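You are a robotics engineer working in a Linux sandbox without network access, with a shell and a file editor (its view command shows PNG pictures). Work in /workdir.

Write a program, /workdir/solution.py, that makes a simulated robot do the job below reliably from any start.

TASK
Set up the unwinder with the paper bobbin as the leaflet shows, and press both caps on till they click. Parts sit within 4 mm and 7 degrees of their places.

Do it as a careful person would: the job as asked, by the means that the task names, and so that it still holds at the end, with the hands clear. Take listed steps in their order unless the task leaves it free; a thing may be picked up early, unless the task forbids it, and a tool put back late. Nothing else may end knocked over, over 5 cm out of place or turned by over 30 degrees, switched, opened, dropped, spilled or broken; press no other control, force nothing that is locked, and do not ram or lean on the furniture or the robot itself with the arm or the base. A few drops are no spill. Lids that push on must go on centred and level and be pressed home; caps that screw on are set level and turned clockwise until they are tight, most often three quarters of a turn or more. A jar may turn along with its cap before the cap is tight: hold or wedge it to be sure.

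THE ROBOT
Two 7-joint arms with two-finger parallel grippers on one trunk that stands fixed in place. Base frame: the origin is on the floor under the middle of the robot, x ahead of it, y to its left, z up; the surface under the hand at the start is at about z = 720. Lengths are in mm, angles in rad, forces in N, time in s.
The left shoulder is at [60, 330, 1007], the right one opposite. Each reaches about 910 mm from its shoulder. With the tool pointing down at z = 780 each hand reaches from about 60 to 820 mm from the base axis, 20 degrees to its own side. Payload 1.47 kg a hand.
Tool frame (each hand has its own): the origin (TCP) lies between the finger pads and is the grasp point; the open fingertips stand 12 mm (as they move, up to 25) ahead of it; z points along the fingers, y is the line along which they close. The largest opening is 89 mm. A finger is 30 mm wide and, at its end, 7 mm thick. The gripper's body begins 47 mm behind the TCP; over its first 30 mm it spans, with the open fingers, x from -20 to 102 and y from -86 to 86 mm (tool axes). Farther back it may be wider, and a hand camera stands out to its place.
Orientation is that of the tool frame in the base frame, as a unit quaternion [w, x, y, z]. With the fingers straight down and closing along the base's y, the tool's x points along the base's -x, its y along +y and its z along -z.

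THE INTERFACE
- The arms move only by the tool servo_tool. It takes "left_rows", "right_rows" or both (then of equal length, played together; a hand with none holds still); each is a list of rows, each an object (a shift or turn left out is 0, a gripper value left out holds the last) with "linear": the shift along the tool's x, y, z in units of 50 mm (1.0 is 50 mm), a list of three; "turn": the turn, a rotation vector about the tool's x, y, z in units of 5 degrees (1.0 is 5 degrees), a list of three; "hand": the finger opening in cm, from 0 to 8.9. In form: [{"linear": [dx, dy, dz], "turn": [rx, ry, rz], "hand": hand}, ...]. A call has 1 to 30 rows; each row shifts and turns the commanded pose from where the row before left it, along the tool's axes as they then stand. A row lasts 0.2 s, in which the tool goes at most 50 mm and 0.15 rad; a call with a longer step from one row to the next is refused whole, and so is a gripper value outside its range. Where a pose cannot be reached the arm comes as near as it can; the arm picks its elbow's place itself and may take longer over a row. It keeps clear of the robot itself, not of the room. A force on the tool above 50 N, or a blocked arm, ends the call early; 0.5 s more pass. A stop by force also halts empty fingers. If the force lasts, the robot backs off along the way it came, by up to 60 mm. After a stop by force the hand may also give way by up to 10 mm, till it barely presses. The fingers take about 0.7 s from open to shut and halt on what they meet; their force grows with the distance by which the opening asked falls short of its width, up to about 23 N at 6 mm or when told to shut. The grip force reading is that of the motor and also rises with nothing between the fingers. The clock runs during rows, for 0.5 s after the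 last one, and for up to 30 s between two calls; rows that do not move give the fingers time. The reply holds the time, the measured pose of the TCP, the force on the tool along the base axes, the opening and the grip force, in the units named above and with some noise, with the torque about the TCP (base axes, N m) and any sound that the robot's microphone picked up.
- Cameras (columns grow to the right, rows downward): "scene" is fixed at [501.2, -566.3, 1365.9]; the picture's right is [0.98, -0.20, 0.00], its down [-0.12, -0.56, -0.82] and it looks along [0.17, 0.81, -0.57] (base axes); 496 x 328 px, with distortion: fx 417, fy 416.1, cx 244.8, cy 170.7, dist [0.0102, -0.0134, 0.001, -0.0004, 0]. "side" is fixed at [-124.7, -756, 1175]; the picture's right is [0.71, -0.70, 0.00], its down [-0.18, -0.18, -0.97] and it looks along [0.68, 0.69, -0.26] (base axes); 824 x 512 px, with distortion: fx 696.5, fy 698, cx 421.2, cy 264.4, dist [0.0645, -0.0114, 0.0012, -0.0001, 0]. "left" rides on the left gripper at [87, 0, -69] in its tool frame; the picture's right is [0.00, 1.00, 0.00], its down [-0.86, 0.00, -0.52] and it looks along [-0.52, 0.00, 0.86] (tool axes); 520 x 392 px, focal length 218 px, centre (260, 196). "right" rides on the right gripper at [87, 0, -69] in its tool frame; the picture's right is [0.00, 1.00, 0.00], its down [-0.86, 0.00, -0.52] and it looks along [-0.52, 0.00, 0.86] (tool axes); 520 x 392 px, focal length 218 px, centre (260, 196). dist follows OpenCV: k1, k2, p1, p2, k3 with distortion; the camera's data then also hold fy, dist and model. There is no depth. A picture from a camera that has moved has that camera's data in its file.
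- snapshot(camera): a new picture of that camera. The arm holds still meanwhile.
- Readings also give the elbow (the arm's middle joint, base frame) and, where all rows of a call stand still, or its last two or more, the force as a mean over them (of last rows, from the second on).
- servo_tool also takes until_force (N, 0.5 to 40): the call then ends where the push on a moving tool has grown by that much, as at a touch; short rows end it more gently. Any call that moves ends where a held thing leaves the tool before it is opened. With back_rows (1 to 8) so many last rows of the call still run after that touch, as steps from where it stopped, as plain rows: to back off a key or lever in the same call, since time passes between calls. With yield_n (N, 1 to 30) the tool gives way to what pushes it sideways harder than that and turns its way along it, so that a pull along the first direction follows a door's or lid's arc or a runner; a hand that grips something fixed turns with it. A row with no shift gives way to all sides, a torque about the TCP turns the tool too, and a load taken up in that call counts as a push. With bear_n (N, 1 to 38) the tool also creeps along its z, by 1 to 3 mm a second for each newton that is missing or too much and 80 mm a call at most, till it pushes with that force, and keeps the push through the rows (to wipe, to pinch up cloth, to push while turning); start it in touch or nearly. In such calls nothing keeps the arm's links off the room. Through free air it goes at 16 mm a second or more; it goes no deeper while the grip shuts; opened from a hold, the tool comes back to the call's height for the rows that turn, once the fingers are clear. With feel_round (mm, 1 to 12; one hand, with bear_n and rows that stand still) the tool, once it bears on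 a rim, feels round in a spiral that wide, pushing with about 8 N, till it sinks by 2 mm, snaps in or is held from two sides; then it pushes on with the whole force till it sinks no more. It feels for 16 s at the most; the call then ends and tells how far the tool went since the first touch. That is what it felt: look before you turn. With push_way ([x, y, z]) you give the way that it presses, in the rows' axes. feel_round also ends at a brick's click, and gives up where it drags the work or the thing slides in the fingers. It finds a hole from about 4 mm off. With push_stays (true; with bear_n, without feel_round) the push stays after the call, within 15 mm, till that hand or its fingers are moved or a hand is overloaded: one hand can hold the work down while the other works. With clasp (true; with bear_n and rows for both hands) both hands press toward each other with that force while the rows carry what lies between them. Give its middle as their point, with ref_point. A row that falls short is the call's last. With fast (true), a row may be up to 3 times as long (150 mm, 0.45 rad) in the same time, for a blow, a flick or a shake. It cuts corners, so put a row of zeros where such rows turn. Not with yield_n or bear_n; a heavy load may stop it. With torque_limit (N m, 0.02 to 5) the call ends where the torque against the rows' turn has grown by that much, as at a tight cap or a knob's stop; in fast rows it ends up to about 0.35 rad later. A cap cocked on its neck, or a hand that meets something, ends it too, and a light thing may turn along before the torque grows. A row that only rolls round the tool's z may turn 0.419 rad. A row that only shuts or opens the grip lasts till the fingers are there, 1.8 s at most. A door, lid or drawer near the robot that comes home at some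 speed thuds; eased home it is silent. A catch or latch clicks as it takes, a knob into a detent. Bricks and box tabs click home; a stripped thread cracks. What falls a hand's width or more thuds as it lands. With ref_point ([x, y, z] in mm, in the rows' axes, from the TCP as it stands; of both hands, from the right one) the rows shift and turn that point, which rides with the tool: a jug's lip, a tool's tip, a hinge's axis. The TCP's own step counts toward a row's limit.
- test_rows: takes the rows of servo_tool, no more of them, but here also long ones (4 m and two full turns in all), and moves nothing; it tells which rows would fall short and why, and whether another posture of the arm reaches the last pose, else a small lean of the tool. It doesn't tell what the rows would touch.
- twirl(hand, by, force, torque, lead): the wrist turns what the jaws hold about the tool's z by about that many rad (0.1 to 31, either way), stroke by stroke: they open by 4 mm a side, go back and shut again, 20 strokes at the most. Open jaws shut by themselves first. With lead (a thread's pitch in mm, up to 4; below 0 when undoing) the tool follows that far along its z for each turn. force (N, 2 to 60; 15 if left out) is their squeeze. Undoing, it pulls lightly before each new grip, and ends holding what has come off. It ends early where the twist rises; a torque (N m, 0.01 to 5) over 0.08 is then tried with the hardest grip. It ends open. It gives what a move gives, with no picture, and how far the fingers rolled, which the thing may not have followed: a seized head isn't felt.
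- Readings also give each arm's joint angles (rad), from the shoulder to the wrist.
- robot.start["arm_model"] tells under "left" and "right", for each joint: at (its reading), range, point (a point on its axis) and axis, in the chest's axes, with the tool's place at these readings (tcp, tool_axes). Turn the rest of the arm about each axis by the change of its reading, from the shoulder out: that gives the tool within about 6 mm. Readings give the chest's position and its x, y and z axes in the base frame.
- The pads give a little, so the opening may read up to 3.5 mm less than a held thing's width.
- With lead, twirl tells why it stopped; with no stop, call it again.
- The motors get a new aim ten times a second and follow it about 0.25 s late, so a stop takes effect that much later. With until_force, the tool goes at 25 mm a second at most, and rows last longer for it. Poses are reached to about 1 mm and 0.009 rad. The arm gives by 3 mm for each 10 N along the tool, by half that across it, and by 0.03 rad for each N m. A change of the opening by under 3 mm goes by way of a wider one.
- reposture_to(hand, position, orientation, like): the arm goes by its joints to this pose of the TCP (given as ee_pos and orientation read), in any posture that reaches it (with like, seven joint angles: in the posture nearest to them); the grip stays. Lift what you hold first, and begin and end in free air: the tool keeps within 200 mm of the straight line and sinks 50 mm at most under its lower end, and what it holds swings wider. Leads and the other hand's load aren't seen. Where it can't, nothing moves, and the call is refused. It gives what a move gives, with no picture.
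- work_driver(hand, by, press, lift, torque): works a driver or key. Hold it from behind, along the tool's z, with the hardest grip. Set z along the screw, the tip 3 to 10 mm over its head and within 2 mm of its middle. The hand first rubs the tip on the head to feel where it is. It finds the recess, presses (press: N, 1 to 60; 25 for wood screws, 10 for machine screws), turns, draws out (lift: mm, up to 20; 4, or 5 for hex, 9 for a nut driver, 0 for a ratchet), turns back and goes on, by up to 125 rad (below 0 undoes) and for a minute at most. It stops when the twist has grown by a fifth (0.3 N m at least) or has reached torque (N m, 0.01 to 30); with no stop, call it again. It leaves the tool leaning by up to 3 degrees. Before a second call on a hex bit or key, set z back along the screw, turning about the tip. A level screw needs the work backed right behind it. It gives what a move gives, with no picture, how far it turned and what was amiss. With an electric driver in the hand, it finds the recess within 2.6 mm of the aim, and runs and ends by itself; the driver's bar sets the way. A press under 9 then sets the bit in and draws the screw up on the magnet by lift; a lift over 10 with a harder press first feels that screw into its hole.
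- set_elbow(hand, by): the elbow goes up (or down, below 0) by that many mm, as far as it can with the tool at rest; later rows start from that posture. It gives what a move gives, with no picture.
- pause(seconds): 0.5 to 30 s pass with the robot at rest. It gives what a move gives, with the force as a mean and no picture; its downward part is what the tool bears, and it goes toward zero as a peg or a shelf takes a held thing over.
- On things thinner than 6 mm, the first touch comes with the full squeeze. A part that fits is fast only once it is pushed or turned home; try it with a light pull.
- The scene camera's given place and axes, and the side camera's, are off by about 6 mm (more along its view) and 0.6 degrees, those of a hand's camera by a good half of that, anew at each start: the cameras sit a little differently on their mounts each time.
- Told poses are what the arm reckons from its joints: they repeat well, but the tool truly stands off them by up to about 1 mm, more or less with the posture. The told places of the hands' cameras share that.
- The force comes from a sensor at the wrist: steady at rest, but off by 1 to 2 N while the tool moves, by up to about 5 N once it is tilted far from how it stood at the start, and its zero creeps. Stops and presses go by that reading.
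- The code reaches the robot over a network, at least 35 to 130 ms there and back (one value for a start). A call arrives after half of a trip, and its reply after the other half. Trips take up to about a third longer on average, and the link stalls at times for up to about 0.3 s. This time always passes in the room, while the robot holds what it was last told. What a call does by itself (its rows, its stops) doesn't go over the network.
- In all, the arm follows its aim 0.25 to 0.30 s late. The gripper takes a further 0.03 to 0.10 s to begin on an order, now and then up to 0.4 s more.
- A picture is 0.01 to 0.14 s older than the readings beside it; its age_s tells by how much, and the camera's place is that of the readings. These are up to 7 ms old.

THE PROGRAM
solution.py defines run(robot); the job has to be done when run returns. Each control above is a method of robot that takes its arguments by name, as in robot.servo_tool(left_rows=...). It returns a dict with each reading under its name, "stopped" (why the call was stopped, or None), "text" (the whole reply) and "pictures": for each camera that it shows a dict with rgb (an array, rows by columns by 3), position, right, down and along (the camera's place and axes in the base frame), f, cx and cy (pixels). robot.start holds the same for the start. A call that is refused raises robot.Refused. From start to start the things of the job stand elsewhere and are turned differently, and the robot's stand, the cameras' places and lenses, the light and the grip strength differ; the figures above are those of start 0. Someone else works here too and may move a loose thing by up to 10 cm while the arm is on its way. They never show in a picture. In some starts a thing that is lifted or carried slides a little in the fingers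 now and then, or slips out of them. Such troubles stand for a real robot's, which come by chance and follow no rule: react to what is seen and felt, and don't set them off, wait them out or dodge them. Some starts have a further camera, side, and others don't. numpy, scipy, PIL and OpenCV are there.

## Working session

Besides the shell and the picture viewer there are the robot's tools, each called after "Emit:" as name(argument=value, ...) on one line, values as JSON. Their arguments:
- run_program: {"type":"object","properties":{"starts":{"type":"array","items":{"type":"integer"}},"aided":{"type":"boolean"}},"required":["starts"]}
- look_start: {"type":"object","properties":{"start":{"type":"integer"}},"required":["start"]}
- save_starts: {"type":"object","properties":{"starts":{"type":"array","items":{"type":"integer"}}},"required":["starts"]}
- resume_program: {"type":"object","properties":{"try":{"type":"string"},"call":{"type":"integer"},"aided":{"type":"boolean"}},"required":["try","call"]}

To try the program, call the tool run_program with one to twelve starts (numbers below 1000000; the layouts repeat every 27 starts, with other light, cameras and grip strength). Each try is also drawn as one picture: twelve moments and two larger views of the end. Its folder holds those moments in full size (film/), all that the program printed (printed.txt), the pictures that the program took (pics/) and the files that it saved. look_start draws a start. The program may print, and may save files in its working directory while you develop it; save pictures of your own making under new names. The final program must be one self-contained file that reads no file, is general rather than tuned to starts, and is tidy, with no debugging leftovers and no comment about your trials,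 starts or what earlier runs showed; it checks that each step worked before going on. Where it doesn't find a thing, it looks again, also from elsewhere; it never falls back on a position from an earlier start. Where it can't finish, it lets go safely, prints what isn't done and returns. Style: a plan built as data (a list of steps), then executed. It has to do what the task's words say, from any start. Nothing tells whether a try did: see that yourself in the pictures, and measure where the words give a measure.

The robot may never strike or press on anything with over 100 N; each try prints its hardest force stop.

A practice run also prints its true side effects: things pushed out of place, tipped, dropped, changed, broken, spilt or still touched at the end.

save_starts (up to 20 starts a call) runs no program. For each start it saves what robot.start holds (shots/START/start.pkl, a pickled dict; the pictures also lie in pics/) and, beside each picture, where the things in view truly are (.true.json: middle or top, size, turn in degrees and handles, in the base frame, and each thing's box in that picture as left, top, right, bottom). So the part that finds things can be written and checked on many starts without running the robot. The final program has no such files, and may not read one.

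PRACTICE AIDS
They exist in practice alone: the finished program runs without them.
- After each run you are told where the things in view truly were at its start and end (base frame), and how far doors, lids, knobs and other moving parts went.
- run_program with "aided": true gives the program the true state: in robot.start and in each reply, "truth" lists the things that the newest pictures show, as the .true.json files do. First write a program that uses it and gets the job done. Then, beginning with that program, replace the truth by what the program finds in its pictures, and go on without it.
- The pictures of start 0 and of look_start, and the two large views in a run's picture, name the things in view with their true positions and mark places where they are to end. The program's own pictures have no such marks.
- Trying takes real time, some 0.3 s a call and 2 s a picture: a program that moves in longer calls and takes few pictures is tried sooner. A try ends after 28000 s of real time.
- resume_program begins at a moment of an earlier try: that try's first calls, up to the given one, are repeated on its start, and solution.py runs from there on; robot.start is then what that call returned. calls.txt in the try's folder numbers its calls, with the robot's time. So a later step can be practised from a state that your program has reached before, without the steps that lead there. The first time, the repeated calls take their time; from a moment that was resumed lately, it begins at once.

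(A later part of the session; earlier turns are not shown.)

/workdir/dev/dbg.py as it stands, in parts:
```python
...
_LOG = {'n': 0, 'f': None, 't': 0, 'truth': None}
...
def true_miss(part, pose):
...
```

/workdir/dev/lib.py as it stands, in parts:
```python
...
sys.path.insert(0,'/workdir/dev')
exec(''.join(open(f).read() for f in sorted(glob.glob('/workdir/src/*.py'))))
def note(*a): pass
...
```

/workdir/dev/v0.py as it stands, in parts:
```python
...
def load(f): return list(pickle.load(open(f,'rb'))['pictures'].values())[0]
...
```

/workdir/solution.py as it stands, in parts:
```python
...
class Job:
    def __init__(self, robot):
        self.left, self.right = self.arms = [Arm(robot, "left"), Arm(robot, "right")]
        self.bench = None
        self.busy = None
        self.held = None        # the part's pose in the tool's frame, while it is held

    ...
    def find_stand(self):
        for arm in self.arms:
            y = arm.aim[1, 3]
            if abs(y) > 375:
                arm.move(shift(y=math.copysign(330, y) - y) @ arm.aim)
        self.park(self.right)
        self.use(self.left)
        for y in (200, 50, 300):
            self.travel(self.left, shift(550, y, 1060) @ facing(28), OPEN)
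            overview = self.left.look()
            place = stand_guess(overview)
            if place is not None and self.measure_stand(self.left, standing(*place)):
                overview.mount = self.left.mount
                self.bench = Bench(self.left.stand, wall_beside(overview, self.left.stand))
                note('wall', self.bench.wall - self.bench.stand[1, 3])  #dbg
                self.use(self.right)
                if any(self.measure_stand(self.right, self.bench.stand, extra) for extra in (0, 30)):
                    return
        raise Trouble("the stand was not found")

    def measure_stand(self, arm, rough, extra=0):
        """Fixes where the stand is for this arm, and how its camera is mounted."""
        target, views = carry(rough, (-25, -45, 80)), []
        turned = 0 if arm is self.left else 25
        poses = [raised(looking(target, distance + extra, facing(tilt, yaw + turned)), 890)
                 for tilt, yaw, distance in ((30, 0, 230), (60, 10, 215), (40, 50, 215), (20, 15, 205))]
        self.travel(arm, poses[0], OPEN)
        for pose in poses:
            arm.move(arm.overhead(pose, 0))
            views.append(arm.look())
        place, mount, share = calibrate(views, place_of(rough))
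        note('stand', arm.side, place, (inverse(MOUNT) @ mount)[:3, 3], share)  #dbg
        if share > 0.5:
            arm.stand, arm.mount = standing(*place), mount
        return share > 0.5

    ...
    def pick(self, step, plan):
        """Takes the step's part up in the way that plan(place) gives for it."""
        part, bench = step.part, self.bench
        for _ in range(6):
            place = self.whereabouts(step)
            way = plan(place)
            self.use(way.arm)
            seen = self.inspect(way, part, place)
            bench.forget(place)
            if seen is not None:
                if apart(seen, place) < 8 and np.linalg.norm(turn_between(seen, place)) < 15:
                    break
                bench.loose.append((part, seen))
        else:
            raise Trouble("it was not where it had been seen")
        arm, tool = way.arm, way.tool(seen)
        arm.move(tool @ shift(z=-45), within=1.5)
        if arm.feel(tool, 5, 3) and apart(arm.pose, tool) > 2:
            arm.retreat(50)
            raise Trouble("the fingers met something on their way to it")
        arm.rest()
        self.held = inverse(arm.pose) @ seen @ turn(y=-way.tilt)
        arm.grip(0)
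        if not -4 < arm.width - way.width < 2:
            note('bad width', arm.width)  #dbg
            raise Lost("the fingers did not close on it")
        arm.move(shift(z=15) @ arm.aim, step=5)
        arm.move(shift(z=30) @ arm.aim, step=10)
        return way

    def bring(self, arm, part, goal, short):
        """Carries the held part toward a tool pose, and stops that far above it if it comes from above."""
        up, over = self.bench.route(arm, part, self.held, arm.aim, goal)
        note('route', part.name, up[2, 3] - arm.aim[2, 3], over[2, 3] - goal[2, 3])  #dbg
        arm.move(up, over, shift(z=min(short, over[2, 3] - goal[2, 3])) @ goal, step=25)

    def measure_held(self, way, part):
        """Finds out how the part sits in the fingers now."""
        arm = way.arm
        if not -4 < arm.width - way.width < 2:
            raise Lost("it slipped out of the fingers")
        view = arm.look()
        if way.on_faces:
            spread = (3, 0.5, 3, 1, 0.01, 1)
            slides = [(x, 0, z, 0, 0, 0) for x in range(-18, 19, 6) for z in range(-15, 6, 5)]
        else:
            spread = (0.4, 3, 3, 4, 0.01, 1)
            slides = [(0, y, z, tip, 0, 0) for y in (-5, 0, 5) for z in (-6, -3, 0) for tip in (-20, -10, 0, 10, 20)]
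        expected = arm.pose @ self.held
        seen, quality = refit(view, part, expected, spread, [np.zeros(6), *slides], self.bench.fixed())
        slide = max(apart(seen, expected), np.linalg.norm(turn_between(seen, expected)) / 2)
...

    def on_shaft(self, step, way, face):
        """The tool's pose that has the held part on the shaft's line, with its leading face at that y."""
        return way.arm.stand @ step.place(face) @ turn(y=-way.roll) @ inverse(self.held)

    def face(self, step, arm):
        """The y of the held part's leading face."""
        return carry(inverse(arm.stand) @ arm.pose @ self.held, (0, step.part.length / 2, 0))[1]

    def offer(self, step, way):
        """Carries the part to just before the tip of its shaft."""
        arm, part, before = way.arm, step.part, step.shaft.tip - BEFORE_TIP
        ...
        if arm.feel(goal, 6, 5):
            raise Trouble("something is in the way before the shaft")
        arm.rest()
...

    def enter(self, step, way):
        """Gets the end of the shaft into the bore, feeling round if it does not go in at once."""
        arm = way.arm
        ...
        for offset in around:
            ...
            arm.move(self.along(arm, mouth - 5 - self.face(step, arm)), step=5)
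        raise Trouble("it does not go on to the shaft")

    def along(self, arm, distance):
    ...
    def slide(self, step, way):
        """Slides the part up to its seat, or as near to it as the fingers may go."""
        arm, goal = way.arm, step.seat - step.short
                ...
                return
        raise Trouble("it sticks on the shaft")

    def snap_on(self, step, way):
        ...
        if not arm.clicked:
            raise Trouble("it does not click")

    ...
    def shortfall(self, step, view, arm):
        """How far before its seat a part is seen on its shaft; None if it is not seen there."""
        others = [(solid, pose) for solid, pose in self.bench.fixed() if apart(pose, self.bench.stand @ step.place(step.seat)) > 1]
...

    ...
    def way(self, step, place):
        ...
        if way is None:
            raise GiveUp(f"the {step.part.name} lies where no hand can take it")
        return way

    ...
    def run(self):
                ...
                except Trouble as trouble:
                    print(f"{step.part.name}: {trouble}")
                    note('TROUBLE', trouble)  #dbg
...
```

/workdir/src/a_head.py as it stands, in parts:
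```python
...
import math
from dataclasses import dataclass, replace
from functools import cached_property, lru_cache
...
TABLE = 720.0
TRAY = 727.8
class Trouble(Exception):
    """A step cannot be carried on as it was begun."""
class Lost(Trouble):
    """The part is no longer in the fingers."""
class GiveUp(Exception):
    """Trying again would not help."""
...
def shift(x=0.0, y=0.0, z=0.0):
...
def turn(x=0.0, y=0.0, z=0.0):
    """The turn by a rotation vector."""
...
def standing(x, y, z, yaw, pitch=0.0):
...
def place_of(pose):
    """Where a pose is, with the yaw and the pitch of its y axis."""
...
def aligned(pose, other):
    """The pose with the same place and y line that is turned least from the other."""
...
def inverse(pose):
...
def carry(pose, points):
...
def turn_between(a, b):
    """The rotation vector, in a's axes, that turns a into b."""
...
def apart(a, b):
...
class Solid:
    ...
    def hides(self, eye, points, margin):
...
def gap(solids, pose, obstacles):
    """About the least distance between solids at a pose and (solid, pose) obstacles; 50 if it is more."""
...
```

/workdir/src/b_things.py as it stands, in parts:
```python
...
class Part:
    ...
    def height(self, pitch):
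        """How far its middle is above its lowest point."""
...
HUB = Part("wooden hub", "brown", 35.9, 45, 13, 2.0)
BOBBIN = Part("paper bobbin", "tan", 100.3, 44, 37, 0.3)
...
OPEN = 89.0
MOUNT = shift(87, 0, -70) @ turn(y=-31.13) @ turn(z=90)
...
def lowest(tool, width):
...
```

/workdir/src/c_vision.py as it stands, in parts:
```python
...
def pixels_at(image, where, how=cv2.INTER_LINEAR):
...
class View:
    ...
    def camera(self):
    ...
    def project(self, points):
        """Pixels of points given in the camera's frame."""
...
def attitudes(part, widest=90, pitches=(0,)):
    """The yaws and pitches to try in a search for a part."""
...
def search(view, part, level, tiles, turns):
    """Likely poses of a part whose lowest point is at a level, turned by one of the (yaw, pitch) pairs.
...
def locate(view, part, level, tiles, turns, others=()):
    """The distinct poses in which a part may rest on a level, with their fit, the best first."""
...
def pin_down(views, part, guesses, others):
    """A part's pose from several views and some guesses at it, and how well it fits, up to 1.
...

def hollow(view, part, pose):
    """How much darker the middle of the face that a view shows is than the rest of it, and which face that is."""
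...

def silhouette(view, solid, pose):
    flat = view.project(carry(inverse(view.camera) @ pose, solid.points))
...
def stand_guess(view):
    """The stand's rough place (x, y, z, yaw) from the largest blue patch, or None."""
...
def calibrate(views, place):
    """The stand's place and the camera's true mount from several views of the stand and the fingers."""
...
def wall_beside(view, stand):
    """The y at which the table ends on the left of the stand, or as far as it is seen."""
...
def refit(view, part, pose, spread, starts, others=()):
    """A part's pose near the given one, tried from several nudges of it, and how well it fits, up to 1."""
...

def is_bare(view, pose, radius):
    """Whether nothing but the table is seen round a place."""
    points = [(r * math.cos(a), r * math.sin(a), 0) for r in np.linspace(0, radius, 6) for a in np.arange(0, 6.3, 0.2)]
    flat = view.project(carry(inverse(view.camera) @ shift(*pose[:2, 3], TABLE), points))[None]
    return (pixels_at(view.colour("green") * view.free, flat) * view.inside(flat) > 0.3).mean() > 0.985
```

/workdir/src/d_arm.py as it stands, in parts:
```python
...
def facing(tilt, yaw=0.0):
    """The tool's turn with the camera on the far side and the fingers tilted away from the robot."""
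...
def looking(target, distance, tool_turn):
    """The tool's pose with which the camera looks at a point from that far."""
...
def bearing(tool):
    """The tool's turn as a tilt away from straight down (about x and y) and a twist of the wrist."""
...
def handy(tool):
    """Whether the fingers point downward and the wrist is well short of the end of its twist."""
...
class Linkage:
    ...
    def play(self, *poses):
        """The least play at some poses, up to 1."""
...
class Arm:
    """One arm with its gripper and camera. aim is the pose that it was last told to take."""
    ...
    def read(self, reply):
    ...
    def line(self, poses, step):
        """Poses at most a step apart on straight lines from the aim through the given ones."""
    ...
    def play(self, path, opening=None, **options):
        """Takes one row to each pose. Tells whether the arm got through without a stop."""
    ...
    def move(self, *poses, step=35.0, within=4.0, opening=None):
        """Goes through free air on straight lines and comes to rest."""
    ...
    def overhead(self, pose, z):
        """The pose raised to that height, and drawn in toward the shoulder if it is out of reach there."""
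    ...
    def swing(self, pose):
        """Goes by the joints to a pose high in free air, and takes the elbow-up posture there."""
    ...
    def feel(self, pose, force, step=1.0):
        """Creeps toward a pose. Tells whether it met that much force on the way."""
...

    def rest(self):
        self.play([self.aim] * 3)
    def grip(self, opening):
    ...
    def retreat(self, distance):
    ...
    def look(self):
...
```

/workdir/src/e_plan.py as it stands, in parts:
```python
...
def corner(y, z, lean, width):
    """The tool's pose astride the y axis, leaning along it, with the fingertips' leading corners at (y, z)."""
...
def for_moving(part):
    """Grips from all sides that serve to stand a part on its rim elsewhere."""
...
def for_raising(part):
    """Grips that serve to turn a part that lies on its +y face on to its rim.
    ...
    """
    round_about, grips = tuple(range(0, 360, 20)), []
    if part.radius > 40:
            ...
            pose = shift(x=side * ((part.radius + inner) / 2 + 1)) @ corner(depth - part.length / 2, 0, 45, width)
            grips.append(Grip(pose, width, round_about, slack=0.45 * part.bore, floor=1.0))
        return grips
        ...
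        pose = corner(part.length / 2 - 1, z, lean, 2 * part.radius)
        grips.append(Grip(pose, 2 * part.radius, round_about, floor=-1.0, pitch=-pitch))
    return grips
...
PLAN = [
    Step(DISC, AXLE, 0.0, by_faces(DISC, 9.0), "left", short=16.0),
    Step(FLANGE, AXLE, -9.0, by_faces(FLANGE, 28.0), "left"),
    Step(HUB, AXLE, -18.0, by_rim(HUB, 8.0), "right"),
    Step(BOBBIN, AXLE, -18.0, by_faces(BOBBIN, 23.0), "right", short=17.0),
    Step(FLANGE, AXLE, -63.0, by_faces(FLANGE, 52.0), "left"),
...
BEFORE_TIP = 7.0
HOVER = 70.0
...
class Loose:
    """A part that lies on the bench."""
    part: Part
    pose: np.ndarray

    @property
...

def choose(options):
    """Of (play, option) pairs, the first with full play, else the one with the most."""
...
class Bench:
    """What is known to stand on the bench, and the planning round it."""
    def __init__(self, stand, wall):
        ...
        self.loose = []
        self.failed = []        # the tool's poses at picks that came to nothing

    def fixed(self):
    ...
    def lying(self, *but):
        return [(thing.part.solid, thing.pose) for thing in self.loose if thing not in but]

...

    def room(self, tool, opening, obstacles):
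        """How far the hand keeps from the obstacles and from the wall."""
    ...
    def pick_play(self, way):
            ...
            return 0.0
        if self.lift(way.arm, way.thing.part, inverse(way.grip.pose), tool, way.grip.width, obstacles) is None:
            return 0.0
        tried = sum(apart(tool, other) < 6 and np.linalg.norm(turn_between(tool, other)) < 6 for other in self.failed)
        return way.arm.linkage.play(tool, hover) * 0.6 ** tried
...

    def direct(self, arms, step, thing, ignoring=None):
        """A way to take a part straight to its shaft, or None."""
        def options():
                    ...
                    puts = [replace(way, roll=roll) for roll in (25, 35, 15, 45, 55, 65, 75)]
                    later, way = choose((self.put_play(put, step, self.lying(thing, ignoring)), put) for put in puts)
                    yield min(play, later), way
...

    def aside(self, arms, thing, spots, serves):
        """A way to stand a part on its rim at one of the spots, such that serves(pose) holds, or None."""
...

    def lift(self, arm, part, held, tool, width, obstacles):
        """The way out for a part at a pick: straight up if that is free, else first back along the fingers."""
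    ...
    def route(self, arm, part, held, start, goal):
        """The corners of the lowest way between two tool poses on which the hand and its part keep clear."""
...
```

```bash
cd /workdir && cat > src/f_job.py <<'E'


# ---------------------------------------------------------------- the job

CLEAR = 980.0       # with its tool point at this height the empty hand clears everything on the bench
FAIR = 0.2          # the least fit that counts as a sighting
LOOKOUTS = {"left": 240, "right": -270}     # the y, in the stand's frame, of the bench on either side
SEARCHES = ((240, 0), (-30, 0), (-270, 0), (-60, 45), (120, -35), (-470, 0), (380, 0))     # y and slant
VANTAGES = ((0, 31), (35, 31), (0, 62), (-35, 31), (55, 31), (0, 0), (35, 55), (-35, 55))  # slant and tilt
ANY_PITCH = (0, 25, 50, 70, 90)


class Job:
    def __init__(self, robot):
        self.left, self.right = self.arms = [Arm(robot, "left"), Arm(robot, "right")]
        self.bench = None
        self.busy = self.right  # the arm that is not parked
        self.held = None        # the part's pose in the tool's frame, while it is held

    # ------------------------------------------------------------ getting about

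    def park(self):
        y = self.left.stand[1, 3] + 250 if self.busy is self.left else -330
        self.travel(self.busy, shift(400, y, 1060) @ facing(15))

    def travel(self, arm, pose, opening=OPEN):
        """Takes the empty hand up, across and down to a pose, once the other one is out of the way."""
        if self.busy is not arm:
            self.park()
        self.busy = arm
        if arm.pose[2, 3] < CLEAR - 5:
            arm.move(arm.overhead(arm.aim, CLEAR))
        arm.swing(arm.overhead(pose, CLEAR))
        arm.move(pose, opening=opening)

    def look_from(self, arm, pose, opening=OPEN):
        self.travel(arm, pose, opening)
        return arm.look()

    # ------------------------------------------------------------ finding the stand

    def find_stand(self):
        for arm in self.arms:
            y = arm.aim[1, 3]
            if abs(y) > 375:
                arm.move(shift(y=math.copysign(330, y) - y) @ arm.aim)
        for y in (200, 50, 300):
            overview = self.look_from(self.left, shift(550, y, 1060) @ facing(28))
            place = stand_guess(overview)
            if place is not None and self.measure_stand(self.left, standing(*place)):
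                overview.mount = self.left.mount
                self.bench = Bench(self.left.stand, wall_beside(overview, self.left.stand))
                if any(self.measure_stand(self.right, self.bench.stand, extra) for extra in (0, 30)):
                    return
        raise GiveUp("the stand was not found")

    def measure_stand(self, arm, rough, extra=0):
        """Fixes where the stand is for this arm, and how its camera is mounted."""
        target, turned = carry(rough, (-25, -45, 80)), 0 if arm is self.left else 25
        poses = [arm.overhead(looking(target, distance + extra, facing(tilt, yaw + turned)), 890)
                 for tilt, yaw, distance in ((30, 0, 230), (60, 10, 215), (40, 50, 215), (20, 15, 205))]
        views = [self.look_from(arm, poses[0])]
        for pose in poses[1:]:
            arm.move(pose)
            views.append(arm.look())
        place, mount, share = calibrate(views, place_of(rough)[:4])
        note('stand', arm.side, place, (inverse(MOUNT) @ mount)[:3, 3], share)  #dbg
        if share > 0.45:
            arm.stand, arm.mount = standing(*place), mount
        return share > 0.45

    # ------------------------------------------------------------ finding the parts

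    def overlook(self, y, slant=0):
        """A view of the bench round that y of the stand's frame, and the middles of the squares in it."""
        arm = self.left if y > -50 else self.right
        pose = looking(carry(self.bench.stand, (-80, y, 0)), 360, turn(x=slant) @ facing(28))
        tiles = [carry(self.bench.stand, (x, y + dy, 0))[:2] for x in range(-190, 230, 40) for dy in range(-220, 240, 40)]
        return self.look_from(arm, arm.overhead(pose, 0)), tiles

    def survey(self, side):
        """Notes where the parts wait on the tray on one side."""
        view, tiles = self.overlook(LOOKOUTS[side])
        parts = [step.part for step in PLAN if step.side == side]
        for part in dict.fromkeys(parts):
            found = locate(view, part, TRAY, tiles, attitudes(part, 45), self.bench.fixed())
            note('  cand', part.name, *[(place_of(pose)[:4], round(quality, 2)) for pose, quality in found[:2]])  #dbg
            poses = [pose for pose, quality in found if quality > FAIR and self.bench.is_vacant(part, pose)]
            poses = sorted(poses[:parts.count(part)], key=lambda pose: -pose[1, 3])
            self.bench.loose += [Loose(part, pose) for pose in poses]
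            self.bench.loose += [Loose(part, self.bench.stand @ shift(y=LOOKOUTS[side]), known=False)
                                 for _ in range(parts.count(part) - len(poses))]

    def hunt(self, thing):
        """Searches the whole bench for a part, beginning where it last was."""
        bench, part, refuted = self.bench, thing.part, []
        last = (inverse(bench.stand) @ thing.pose)[1, 3]
        for y, slant in sorted(SEARCHES, key=lambda entry: abs(entry[0] - last) + 5 * abs(entry[1])):
            view, tiles = self.overlook(y, slant)
            found = locate(view, part, TABLE + 4, tiles, attitudes(part, 90, ANY_PITCH), bench.obstacles())
            note('  cand', part.name, *[(place_of(pose), round(quality, 2)) for pose, quality in found[:3]])  #dbg
            for pose, quality in found[:4]:
                if quality > 0.15 and bench.is_vacant(part, pose) and all(apart(pose, other) > 15 for other in refuted):
                    seen = self.examine(part, pose)
                    if seen is not None and bench.is_vacant(part, seen):
                        thing.pose, thing.known = seen, True
                        bench.loose.append(bench.loose.pop(bench.loose.index(thing)))
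                        return
                    refuted.append(pose)
        raise GiveUp(f"the {part.name} was not found")

    def examine(self, part, pose):
        """Looks closely from several sides at what may be the part. Gives its pose, or None."""
        bench, others = self.bench, self.bench.obstacles()
        arm = self.left if (inverse(bench.stand) @ pose)[1, 3] > 20 else self.right
        tools = (looking(pose[:3, 3], 200 + part.radius, turn(x=slant) @ facing(tilt)) for slant, tilt in VANTAGES)
        tools = (tool for tool in tools if bench.in_sight(part, pose, (tool @ MOUNT)[:3, 3])
                 and bench.is_open(arm, tool, others + [(part.solid, pose)]))
        views = [self.look_from(arm, tool) for tool in islice(tools, 4)]
        if len(views) < 2:
            return None
        guesses = [guess for view in views for guess in
                   search(view, part, TABLE + 4, round_about(pose), attitudes(part, 90, ANY_PITCH))[:3]]
        seen, quality = pin_down(views, part, [pose, *guesses], others)
        if part.cap and sum(hollowness(view, part, seen) for view in views) < 0:
            seen = seen @ turn(z=180)
        note('examine', part.name, len(views), place_of(seen), quality, 'true', true_miss(part, seen), true_tilt(part, seen), [round(hollowness(view, part, seen), 2) for view in views] if part.cap else '')  #dbg
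        return seen if quality > FAIR else None

    def inspect(self, way):
        """Measures a part from two sides, ending with the fingers before it. Gives its pose, or None."""
        arm, part, place, others = way.arm, way.thing.part, way.place, self.bench.obstacles(way.thing)
        hover = way.tool @ shift(z=-HOVER)
        asides = (looking(place[:3, 3], 230, turn(*way_round) @ shift(*-hover[:3, 3]) @ hover)
                  for way_round in ((20, 0, 0), (0, -22, 0), (-20, 0, 0), (0, 22, 0)))
        aside = next((pose for pose in asides if self.bench.is_open(arm, pose, others, way.opening)
                      and self.bench.in_sight(part, place, (pose @ MOUNT)[:3, 3])), shift(z=60) @ hover)
        views = [self.look_from(arm, aside, way.opening)]
        arm.move(shift(z=20) @ hover, hover)
        views.append(arm.look())
        _, _, z, _, pitch = place_of(place)
        turns = attitudes(part, 90, (90 if way.thing.flat else 0,))
        guesses = search(views[1], part, z - part.height(pitch), round_about(place), turns)[:2]
        seen, quality = pin_down(views, part, [place, *guesses], others)
        note('hover', part.name, arm.side, bearing(way.tool), way.roll, place_of(seen), (seen - place)[:3, 3], turn_between(place, aligned(seen, place)), quality, 'true', true_miss(part, aligned(seen, place)))  #dbg
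        return seen if quality > 0.75 * FAIR else None

    # ------------------------------------------------------------ choosing what to do

    def choose_way(self, step):
        """A way to take the step's part to its shaft, or else to move a part so that there will be one."""
        bench, arms = self.bench, self.arms
        for thing in [thing for thing in bench.loose if not thing.known]:
            self.hunt(thing)
        thing = [thing for thing in bench.loose if thing.part is step.part][-1]
        way = bench.direct(arms, step, thing)
        if way is not None:
            return way
        others = sorted((other for other in bench.loose if other is not thing), key=lambda other: apart(other.pose, thing.pose))
        blockers = [other for other in others if bench.would_serve(arms, step, thing, other, shift(z=-1000))]
        for moved in [*blockers[:1], thing]:
            way = self.way_aside(moved, lambda rest: bench.would_serve(arms, step, thing, moved, rest))
            if way is not None:
                return way
        for moved in [other for other in others if apart(other.pose, thing.pose) < 180]:
            way = self.way_aside(moved, lambda rest: apart(rest, thing.pose) > 200)
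            if way is not None:
                return way
        raise GiveUp(f"the {step.part.name} lies where no hand can take it")

    def way_aside(self, thing, serves):
        """A way to stand a part on a bare spot of the table such that serves(its pose there) holds, or None."""
        bench = self.bench
        picks, last = bench.picks_to_move(self.arms, thing), (inverse(bench.stand) @ thing.pose)[1, 3]
        for y in sorted((240, -30, -300), key=lambda y: abs(y - last)) if picks else ():
            view, tiles = self.overlook(y)
            spots = [tile for tile in tiles if abs(tile[0] - bench.stand[0, 3]) < 125
                     and is_bare(view, tile, thing.part.radius + 22)]
            spots.sort(key=lambda tile: math.dist(tile, thing.pose[:2, 3]) + abs(tile[0] - bench.stand[0, 3] + 30))
            note('spots', y, len(spots), len(picks))  #dbg
            way = bench.aside(picks, spots, serves)
            if way is not None:
                return way
        return None

    # ------------------------------------------------------------ holding a part

    def pick(self, way):
        """Takes a part up. Gives False if it lies so differently that another way must be chosen."""
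        arm, thing, bench = way.arm, way.thing, self.bench
        seen = self.inspect(way)
        bench.tried.append(way.tool)
        if seen is None:
            thing.known = False
            raise Trouble("it is no longer where it was seen")
        thing.pose, seen = aligned(seen, thing.pose), aligned(seen, way.place)
        if apart(seen, way.place) > 8 or np.linalg.norm(turn_between(seen, way.place)) > 15:
            return False
        way.place = seen
        arm.move(way.tool @ shift(z=-45), within=1.5)
        if arm.feel(way.tool, 5, 3) and apart(arm.pose, way.tool) > 3.5:
            arm.retreat(50)
            raise Trouble("the fingers met something on their way to it")
        arm.rest()
        self.held, thing.known = inverse(arm.pose) @ seen, False
        arm.grip(0)
        note('gripped', arm.width, way.grip.width, (inverse(way.tool) @ arm.pose)[:3, 3])  #dbg
        self.check_grip(way)
        out = bench.lift(thing.part, self.held, arm.aim, way.grip.width, bench.obstacles())
        out = arm.aim if out is None else out
        arm.move(out, shift(z=15) @ out, step=5)
        arm.move(shift(z=45) @ out, step=10)
        return True

    def check_grip(self, way):
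        if not -4 < way.arm.width - way.grip.width < 3:
            raise Lost("it is not between the fingers")

    def measure_held(self, way):
        """Finds out how the part sits in the fingers now."""
        arm, part = way.arm, way.thing.part
        self.check_grip(way)
        expected = arm.pose @ self.held
        seen, quality = seen_in_hand(arm.look(), part, expected, way.grip.on_faces, self.bench.fixed())
        mouth = shift(y=part.length / 2)
        note('in hand', (inverse(expected) @ seen)[:3, 3], turn_between(expected, seen), quality, 'true', true_miss(part, expected))  #dbg
        if quality > FAIR and apart(seen @ mouth, expected @ mouth) > 2.2:
            self.held = inverse(arm.pose) @ seen

    def bring(self, way, goal, short):
        """Carries the held part toward a tool pose, and stops that far above it if it comes from above."""
        arm = way.arm
        corners = self.bench.route(arm, way.thing.part, self.held, arm.aim, goal)
        way.thing.pose = corners[1] @ self.held
        note('route', corners[0][2, 3] - arm.aim[2, 3], corners[-1][2, 3] - goal[2, 3])  #dbg
        maybe_drop(self, way, corners, goal)  #dbg
        arm.move(*corners, shift(z=min(short, corners[-1][2, 3] - goal[2, 3])) @ goal, step=25)
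        self.check_grip(way)

    def put_down(self, way, spot):
        tool = spot @ inverse(self.held)
        self.bring(way, tool, 20)
        way.arm.feel(shift(z=-5) @ tool, 3, 1.5)
        way.thing.pose = spot
        note('down', (way.arm.pose - tool)[:3, 3], way.arm.force)  #dbg
        self.let_go(way)

    def let_go(self, way):
        arm = way.arm
        out = shift(*(arm.aim @ self.held)[:3, 1] * (0 if way.grip.on_faces else -12)) @ arm.aim
        self.held = None
        arm.grip(way.grip.width + min(6, way.grip.slack))
        arm.move(out, step=6)
        arm.retreat(60)

    # ------------------------------------------------------------ putting it on

    def on_shaft(self, step, way, face):
        """The tool's pose that has the held part on the shaft's line, with its leading face at that y."""
        return way.arm.stand @ step.place(face) @ turn(y=-way.roll) @ inverse(self.held)

    def face(self, step, arm):
        """The y of the held part's leading face."""
        return carry(inverse(arm.stand) @ arm.pose @ self.held, (0, step.part.length / 2, 0))[1]

    def offer(self, step, way):
        """Carries the part to just before the tip of its shaft."""
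        self.measure_held(way)
        goal = self.on_shaft(step, way, step.shaft.tip - BEFORE_TIP)
        self.bring(way, goal, 15)
        if apart(way.arm.aim, goal) > 1:
            if way.arm.feel(goal, 6, 5):
                raise Trouble("something is in the way before the shaft")
            way.arm.rest()
        way.thing.pose = goal @ self.held
        self.measure_held(way)

    def enter(self, step, way):
        """Gets the end of the shaft into the bore, feeling round if it does not go in at once."""
        arm = way.arm
        mouth = step.seat - HUB.length if step.part is BOBBIN else step.shaft.tip
        around = [(radius * math.sin(angle), 0, radius * math.cos(angle)) for radius, count in ((0, 1), (2.5, 6), (5, 10))
                  for angle in np.arange(count) * 2 * math.pi / count]
        for offset in around:
            aside = shift(*arm.stand[:3, :3] @ offset)
            arm.move(aside @ self.on_shaft(step, way, mouth - 5), step=5, within=1.2)
            for force in (5, 9):
                arm.push(mouth + 8 - self.face(step, arm), force, 1.5)
                note('enter', np.array(offset), force, self.face(step, arm) - mouth, arm.force)  #dbg
                if self.face(step, arm) > mouth + 4.5:
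                    return
            arm.move(arm.along(mouth - 5 - self.face(step, arm)), step=5)
            self.check_grip(way)
        raise Trouble("it does not go on to the shaft")

    def slide(self, step, way):
        """Slides the part up to its seat, or as near to it as the fingers may go."""
        arm, goal = way.arm, step.seat - step.short
        for force in (6, 9, 12, 15):
            arm.push(goal - self.face(step, arm) + (0 if step.short else 6), force, 2.5)
            note('slide', step.part.name, force, self.face(step, arm) - goal, arm.force)  #dbg
            if self.face(step, arm) > goal - 2:
                return
        raise Trouble("it sticks on the shaft")

    def snap_on(self, step, arm, remaining):
        """Presses a cap till it clicks. remaining() tells how far it still has to go."""
        for force in (8, 14, 20, 28):
            if not arm.clicked and remaining() > -5:
                arm.push(remaining() + 3 + force / 2, force, 1.5)
                note('snap', step.part.name, force, remaining(), arm.force, arm.clicked)  #dbg
        if not arm.clicked:
            raise Trouble("it does not click")

    def take_back(self, step, way):
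        """Draws the held part off its shaft and lays it where it came from."""
        arm = way.arm
        if apart(arm.pose @ self.held, arm.stand @ step.place(step.seat)) < 130:
            arm.push(min(0, step.shaft.tip - BEFORE_TIP - self.face(step, arm)), 15, 4)
        self.put_down(way, way.place)

    def push_home(self, step, short):
        """Pushes a part that hangs that far before its seat home, with the fingertips beside its bore."""
        width = 0 if step.part.cap else step.part.bore + 6

        def tool(arm, roll, face):
            return arm.stand @ step.place(face) @ turn(y=-roll) @ corner(-step.part.length / 2, -2, 20, width)

        options = product(sorted(self.arms, key=lambda arm: arm is not self.busy), (25, 35, 45, 15))
        _, (arm, roll) = choose((0.25 + arm.linkage.play(tool(arm, roll, step.seat)), (arm, roll)) for arm, roll in options)
        start, home = tool(arm, roll, step.seat - short - 10), tool(arm, roll, step.seat)
        self.travel(arm, shift(z=70) @ start, width)
        arm.move(start, step=15)
        try:
            arm.push(short + 20, 8, 2)
            note('push', (inverse(home) @ arm.pose)[:3, 3])  #dbg
            if step.part.cap:
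                self.snap_on(step, arm, lambda: (home - arm.pose)[:3, 3] @ arm.stand[:3, 1])
        finally:
            arm.move(start, shift(z=70) @ start, step=15)

    def shortfall(self, step):
        """How far before its seat a part is seen on its shaft; None if it is not seen there."""
        arm = self.busy
        seated = arm.stand @ step.place(step.seat)
        starts = [(0, -y, 0, 0, 0, 0) for y in np.arange(0, step.seat - step.shaft.tip, 3)]
        for slant in (None, 20, -10):
            view = arm.look() if slant is None else self.look_from(
                arm, looking(seated[:3, 3], 190 + step.part.radius, turn(x=slant) @ facing(45)))
            seen, quality = refit(view, step.part, seated, (0.5, 5, 0.5, 2, 0.01, 2), starts, self.bench.fixed())
            note('seated', step.part.name, (inverse(seated) @ seen)[:3, 3], turn_between(seated, seen), quality)  #dbg
            if quality > 1.5 * FAIR:
                return -(inverse(seated) @ seen)[1, 3]
        return None

    def is_home(self, step):
        """Makes sure that a part on its shaft is at its seat. Gives False if it is not on the shaft."""
        for _ in range(4):
            short = self.shortfall(step)
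            if short is None:
                return False
            if any(arm.clicked for arm in self.arms) if step.part.cap else short < 2.8:
                return True
            self.push_home(step, max(short, 0))
        raise GiveUp(f"the {step.part.name} does not go home")

    # ------------------------------------------------------------ working through the plan

    def attempt(self, step, way):
        """Does what the way says. Tells whether the step's part is in its place then."""
        if not self.pick(way):
            return False
        if way.spot is not None:
            self.put_down(way, way.spot)
            way.thing.pose, way.thing.known = upright(way.thing.part, way.spot), True
            return False
        for arm in self.arms:
            arm.clicked = False
        self.offer(step, way)
        try:
            self.enter(step, way)
            if step.part.cap:
                self.snap_on(step, way.arm, lambda: step.seat - self.face(step, way.arm))
            else:
                self.slide(step, way)
        except Lost as trouble:
            print(f"{step.part.name}: {trouble}")
        self.let_go(way)
        return self.is_home(step)

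    def recover(self, step, way, trouble):
        """Leaves the hand empty and free after something went wrong."""
        arm = self.busy
        print(f"{way.thing.part.name}: {trouble}")
        note('TROUBLE', trouble)  #dbg
        if self.held is not None and not isinstance(trouble, Lost):
            with suppress(Trouble):
                self.take_back(step, way)
        if self.held is not None:
            self.held = None
            arm.grip(way.opening)
            with suppress(Trouble):
                arm.retreat(40)

    def carry_out(self, step):
        for _ in range(12):
            way = self.choose_way(step)
            try:
                if self.attempt(step, way):
                    self.bench.loose.remove(way.thing)
                    self.bench.mounted.append(step)
                    return
            except Trouble as trouble:
                self.recover(step, way, trouble)
        raise GiveUp(f"the {step.part.name} could not be put on")

    def run(self):
        self.find_stand()
        for side in ("right", "left"):
            self.survey(side)
        for step in PLAN:
            self.carry_out(step)


def run(robot):
    job = Job(robot)
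    try:
        job.run()
    except (Trouble, GiveUp, robot.Refused) as trouble:
        note('GIVE UP', trouble)  #dbg
        done = job.bench.mounted if job.bench else []
        print(f"Stopped: {trouble}. Not put on: {', '.join(step.part.name for step in PLAN if step not in done)}.")
    if job.bench is not None:
        with suppress(Trouble, robot.Refused):
            job.park()
E
python3 - <<'E'
def sub(f,a,b,n=1):
    f='/workdir/src/'+f
    s=open(f).read(); assert a in s,(f,a); open(f,'w').write(s.replace(a,b,n))
def cut(f,a,b,new):
    f='/workdir/src/'+f
    s=open(f).read(); i=s.index(a); j=s.index(b,i); open(f,'w').write(s[:i]+new+s[j:])
sub('a_head.py','from dataclasses','from contextlib import suppress\nfrom dataclasses')
cut('c_vision.py','def hollow(','def silhouette','''def round_about(pose):
    return [pose[:2, 3] + (x, y) for x in (-20, 20) for y in (-20, 20)]


def hollowness(view, part, pose):
    """How strongly a view speaks for a cap's hole being in its +y face; below zero if it speaks against."""
    eye = carry(inverse(pose), view.camera[:3, 3])
    rings = [[(share * part.radius * math.cos(angle), math.copysign(part.length / 2, eye[1]),
               share * part.radius * math.sin(angle)) for angle in np.arange(0, 6.2, 0.4)] for share in (0.1, 0.62)]
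    shades = pixels_at(view.tint, view.project(carry(inverse(view.camera) @ pose, rings)))[..., 2]
    middle, rest = np.median(shades, axis=1)
    return float((min(rest - middle, 0.3) - 0.1) * (eye[1] / np.linalg.norm(eye)) ** 3)


''')
sub('c_vision.py','''def is_bare(view, pose, radius):
    """Whether nothing but the table is seen round a place."""''','''def seen_in_hand(view, part, expected, on_faces, others):
    """The pose of a held part that may have slid from the expected one, and how well it fits, up to 1."""
    if on_faces:
        slides = [(x, 0, z, 0, 0, 0) for x in range(-18, 19, 6) for z in range(-15, 6, 5)]
        return refit(view, part, expected, (3, 0.5, 3, 1, 0.01, 1), [np.zeros(6), *slides], others)
    tips, spread = ((-25, 0, 25), 0.3) if part.cap else ((-20, -10, 0, 10, 20), 4)
    slides = [(0, y, z, tip, 0, 0) for y in (-4, 0, 4) for z in (-9, -6, -3, 0) for tip in tips]
    seen, quality = refit(view, part, expected, (0.4, 3, 3, spread, 0.01, 1), slides, others)
    # One view tells distance poorly, and a part does not slide along its level axis.
    ray, axis = (seen - view.camera)[:3, 3], expected[:3, 1]
    return shift(*-ray * ((seen - expected)[:3, 3] @ axis) / (ray @ axis)) @ seen, quality


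def is_bare(view, spot, radius):
    """Whether nothing but the table is seen round a spot (x, y)."""''')
sub('c_vision.py','shift(*pose[:2, 3], TABLE), points','shift(*spot, TABLE), points')
sub('d_arm.py','''    def rest(self):''','''    def along(self, distance):
        """The aim, moved along the shafts."""
        return shift(*self.stand[:3, 1] * distance) @ self.aim

    def push(self, distance, force, step):
        self.feel(self.along(distance), force, step)

    def rest(self):''')
sub('e_plan.py','''    """A part that lies on the bench."""
    part: Part
    pose: np.ndarray
''','''    """A part that is not yet put on. Unless it is known, the pose is only where it last was."""
    part: Part
    pose: np.ndarray
    known: bool = True
''')
sub('e_plan.py','''def choose(''','''def upright(part, pose):
    """The pose in which a part comes to stand on its rim on the table."""
    x, y, _, yaw, _ = place_of(pose)
    return standing(x, y, TABLE + part.radius, yaw)


def choose(''')
sub('e_plan.py','self.failed = []        # the tool\'s poses at picks that came to nothing','self.tried = []         # the tool\'s poses at earlier picks')
sub('e_plan.py','for other in self.failed','for other in self.tried')
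sub('e_plan.py','for thing in self.loose if thing not in but]','for thing in self.loose if thing.known and thing not in but]')
sub('e_plan.py','''    def room(self''','''    def is_vacant(self, part, pose):
        """Whether a part could be there, rather than it being something that is known already."""
        return all(solid.distance(carry(inverse(place) @ pose, part.filling)).min() > -2 for solid, place in self.obstacles())

    def in_sight(self, part, pose, eye):
        points = carry(pose, part.filling)
        hidden = [solid.hides(carry(inverse(place), eye), carry(inverse(place), points), 0)
                  for solid, place in self.obstacles() if apart(place, pose) > 8]
        return np.any(hidden, axis=0).mean() < 0.4

    def is_open(self, arm, tool, obstacles, opening=OPEN):
        """Whether the empty hand can come down to a pose with room to spare."""
        return (lowest(tool, opening) > TABLE + 50 and arm.linkage.play(tool) > 0.5
                and all(self.room(shift(z=z) @ tool, opening, obstacles) > 20 for z in (0, 50, 100)))

    def room(self''')
sub('e_plan.py','self.lift(way.arm, way.thing.part,','self.lift(way.thing.part,')
sub('e_plan.py','def lift(self, arm, part,','def lift(self, part,')
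sub('e_plan.py','def direct(self, arms, step, thing, ignoring=None):','def direct(self, arms, step, thing):')
sub('e_plan.py','self.lying(thing, ignoring)','self.lying(thing)')
cut('e_plan.py','    def aside(self','    def lift(','''    def would_serve(self, arms, step, thing, moved, pose):
        """Whether a thing would have a direct way if it, or another one, were moved to a pose."""
        before, moved.pose = moved.pose, pose
        way = self.direct(arms, step, thing)
        moved.pose = before
        return way is not None

    def picks_to_move(self, arms, thing):
        grips = for_raising(thing.part) if thing.flat else for_moving(thing.part)
        picks = [self.picks(arm, thing, grip) for grip in grips for arm in arms]
        return [way for _, way in sorted(picks, key=lambda entry: -entry[0])[:6] if way is not None]

    def puts(self, way, spots):
        """The ways to go on from a pick to one of the spots (x, y)."""
        part, obstacles = way.thing.part, self.obstacles(way.thing)
        rolls = (25, 0) if way.grip.on_faces and part.radius > 40 else (0,)
        for (x, y), yaw, roll in product(spots, (0, 180, -30, 150, 30, 210, -60, 120, 60, 240, -90, 90), rolls):
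            spot = standing(x, y, TABLE + part.height(way.grip.pitch), yaw, way.grip.pitch) @ turn(y=-roll)
            tool = spot @ way.grip.pose
            if (handy(tool) and lowest(tool, way.opening) > TABLE + 1 and gap([part.solid], spot, obstacles) > 20
                    and all(self.room(pose, way.opening, obstacles) > 20 for pose in (tool, tool @ shift(z=-70)))
                    and way.arm.linkage.play(tool, shift(z=80) @ tool) > 0.6):
                yield replace(way, spot=spot)

    def aside(self, picks, spots, serves):
        """A way to stand a part on its rim at one of the spots such that serves(its pose there) holds, or None."""
        return next((way for pick in picks for way in islice(self.puts(pick, spots), 0, 30, 3)
                     if serves(upright(way.thing.part, way.spot))), None)

''')
sub('e_plan.py','round_about, grips = tuple(range(0, 360, 20)), []','all_round, grips = tuple(range(0, 360, 20)), []')
sub('e_plan.py','width, round_about,','width, all_round,')
sub('e_plan.py','radius, round_about,','radius, all_round,')
E
cat >> dev/dbg.py <<'E'
def true_tilt(part, pose):
    t = _LOG['truth'] or []
    t = t['things'] if isinstance(t, dict) else t
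    c = [x for x in t if x['name'] == part.name]
    return min(c, key=lambda x: np.linalg.norm(np.array(x['centre']) - pose[:3, 3]))['tilt'] if c else None
DROP = {}   # step index -> chance of a forced drop (practice only)
def maybe_drop(job, way, corners, goal):
    import random
    arm = way.arm
    rng = _LOG.setdefault('rng', random.Random(int(abs(arm.robot.start['left_ee_pos'][0] * 1000)) + len(DROP)))
    k = len(job.bench.mounted)
    if way.spot is not None or k in _LOG.setdefault('dropped', []): return
    _LOG['dropped'].append(k)
    if rng.random() >= DROP.get(k, 0): return
    path = arm.line([*corners, goal], 25)[:27]
    n = rng.randrange(len(path))
    poses = [arm.aim] + path[:n + 2]
    rows = [{"linear": ((inverse(a) @ b)[:3, 3] / 50).tolist(), "turn": (turn_between(a, b) / 5).tolist()} for a, b in zip(poses, poses[1:])]
    rows[n]['hand'] = (way.grip.width + 10) / 10
    note('DROP', way.thing.part.name, n, len(path))
    arm.read(arm.robot.servo_tool(**{f"{arm.side}_rows": rows})); arm.aim = arm.pose
    raise Lost('dropped on purpose')
E
cat > dev/t6.py <<'E'
# offline: planning for dropped parts (true poses from the drop runs) and for the normal layouts
exec(open('/workdir/dev/lib.py').read())
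import json
class R: pass
r=R(); r.start=pickle.load(open(sorted(glob.glob('/workdir/shots/*/start.pkl'))[0],'rb'))
def log_reply(*a): pass
arms=[Arm(r,'left'),Arm(r,'right')]
sy=155.7; stand=shift(705,sy,720)
cases=[(0,(183,17),90,0),(0,(-30,103),90,0),(0,(-14,-70),90,0),(1,(132,-155),90,0),(1,(112,-53),90,0),(1,(-3,-180),79,6),(1,(5,-90),0,0),(3,(21,-100),38,-153),(3,(90,-229),77,0),(3,(-96,-168),0,48),(3,(33,-186),0,-84),(2,(-63,-69),0,-31),(2,(0,-50),0,80),(2,(61,-148),0,-48),(2,(61,-148),90,0),(5,(9,-97),90,0),(5,(-37,-115),-90,0),(5,(-52,-137),0,160),(5,(-52,-137),0,90),(7,(-68,-136),90,0),(7,(-44,-155),0,-130),(6,(-171,242),0,-62),(6,(-49,-151),0,-25)]
for k,(x,y),pitch,yaw in cases:
    step=PLAN[k]; b=Bench(stand,sy+480); b.mounted=PLAN[:k]
    th=Loose(step.part,standing(705+x,sy+y,TABLE+step.part.height(pitch),yaw,pitch)); b.loose=[th]
    t0=time.time(); w=b.direct(arms,step,th); kind='direct'; n=0
    if w is None:
        picks=b.picks_to_move(arms,th); n=len(picks); kind='aside'
        spots=sorted([(705+xx,sy+yy) for xx in (-110,-70,-30,10,50) for yy in (-450,-410,-130,-170,130,400)],key=lambda s:math.dist(s,th.pose[:2,3]))
        w=b.aside(picks,spots,lambda rest:b.would_serve(arms,step,th,th,rest))
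    print(step.part.name,(x,y),pitch,yaw,kind,n,None if w is None else (w.arm.side,bearing(w.tool).round(),w.roll if w.spot is None else ((place_of(w.spot)-(705,sy,720,0,0)).round(),bearing(w.spot@w.grip.pose).round())),'%.1fs'%(time.time()-t0))
E
python3 dev/t6.py 2>&1 | sed 's/array//g'
```

```text
brake disc (183, 17) 90 0 aside 2 None 1.8s
brake disc (-30, 103) 90 0 aside 2 None 0.8s
brake disc (-14, -70) 90 0 aside 0 None 0.1s
side flange (132, -155) 90 0 aside 3 ('right', ([ 20., -40.,  27.]), (([  50., -170.,   60.,  -30.,    0.]), ([  39.,  -22., -120.]))) 1.0s
side flange (112, -53) 90 0 aside 0 None 1.0s
side flange (-3, -180) 79 6 aside 4 ('left', ([  4., -44.,  20.]), (([ -70., -170.,   60., -150.,    0.]), ([-39., -23., 120.]))) 1.1s
side flange (5, -90) 0 0 direct 0 ('left', ([ -0., -45.,  -0.]), 25) 0.1s
paper bobbin (21, -100) 38 -153 aside 0 None 0.1s
paper bobbin (90, -229) 77 0 aside 4 ('left', ([-18., -45.,  -5.]), (([  10., -410.,   50., -150.,    0.]), ([-39., -23., 120.]))) 2.2s
paper bobbin (-96, -168) 0 48 direct 0 ('right', ([ 19., -17.,  48.]), 25) 0.1s
paper bobbin (33, -186) 0 -84 direct 0 ('left', ([-35.,  -4., -84.]), 25) 0.7s
wooden hub (-63, -69) 0 -31 aside 0 None 0.3s
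wooden hub (0, -50) 0 80 aside 2 ('right', ([49., -9., 80.]), (([  10., -130.,   18.,   30.,    0.]), ([ 25., -43.,  30.]))) 1.3s
wooden hub (61, -148) 0 -48 direct 0 ('right', ([  17.,  -19., -138.]), 25) 1.3s
wooden hub (61, -148) 90 0 direct 0 ('right', ([ 29., -58.,  27.]), 25) 0.1s
axle cap (9, -97) 90 0 aside 0 None 0.2s
axle cap (-37, -115) -90 0 aside 2 ('left', ([ 34., -29.,  50.]), (([ -30., -130.,   17.,  -30.,  -15.]), ([  26.,  -15., -120.]))) 0.4s
axle cap (-52, -137) 0 160 aside 6 ('left', ([ -0.,   0., -20.]), (([ -70., -170.,   15.,   -0.,    0.]), ([-0.,  0., -0.]))) 1.1s
axle cap (-52, -137) 0 90 direct 0 ('right', ([ 8., -0., -0.]), 25) 0.2s
pin cap (-68, -136) 90 0 aside 4 ('left', ([ 16., -31.,  27.]), (([ -70., -130.,   13.,  -30.,  -20.]), ([  30.,  -17., -120.]))) 0.3s
pin cap (-44, -155) 0 -130 aside 6 ('left', ([   0.,    0., -130.]), (([ -70., -170.,   10.,  -30.,    0.]), ([ -0.,   0., -30.]))) 1.4s
guide roller (-171, 242) 0 -62 direct 0 ('left', ([-0., -0., 28.]), 25) 0.1s
guide roller (-49, -151) 0 -25 direct 0 ('left', ([   0.,    0., -115.]), 25) 0.1s
```

```bash
cd /workdir; ls; ls src dev; wc -l src/*.py; cat build.py
```

```text
all.txt
build.py
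dev
m1.png
m2.png
m3.png
pics
runs
shots
solution.py
src
src_012
start0
dev:
base0.py
cols.py
dbg.py
drop.py
drops.py
fitstand.py
gap.py
kin.py
lg
lib.py
mount.py
reach.py
show.py
sizes.py
stand.pkl
stands.json
t1.py
t2.py
t3.py
t4.py
t5.py
t6.py
top.py
tri.py
truth.py
v0.py

src:
a_head.py
b_things.py
c_vision.py
d_arm.py
e_plan.py
f_job.py
  164 src/a_head.py
  117 src/b_things.py
  375 src/c_vision.py
  191 src/d_arm.py
  304 src/e_plan.py
  435 src/f_job.py
 1586 total
import glob,sys
final='final' in sys.argv
parts=[open(f).read() for f in sorted(glob.glob('/workdir/src/*.py'))]
if not final: parts.insert(1,'\n'+open('/workdir/dev/dbg.py').read())
for a in sys.argv[1:]:
    if a.endswith('.py'): parts.append(open(a).read())
    if '=' in a: parts.append('\n'+a+'\n')
s=''.join(parts)
if final: s=''.join(l for l in s.splitlines(True) if not l.rstrip().endswith('#dbg'))
compile(s,'solution.py','exec'); open('/workdir/solution.py','w').write(s); print(len(s.splitlines()),'lines')
```

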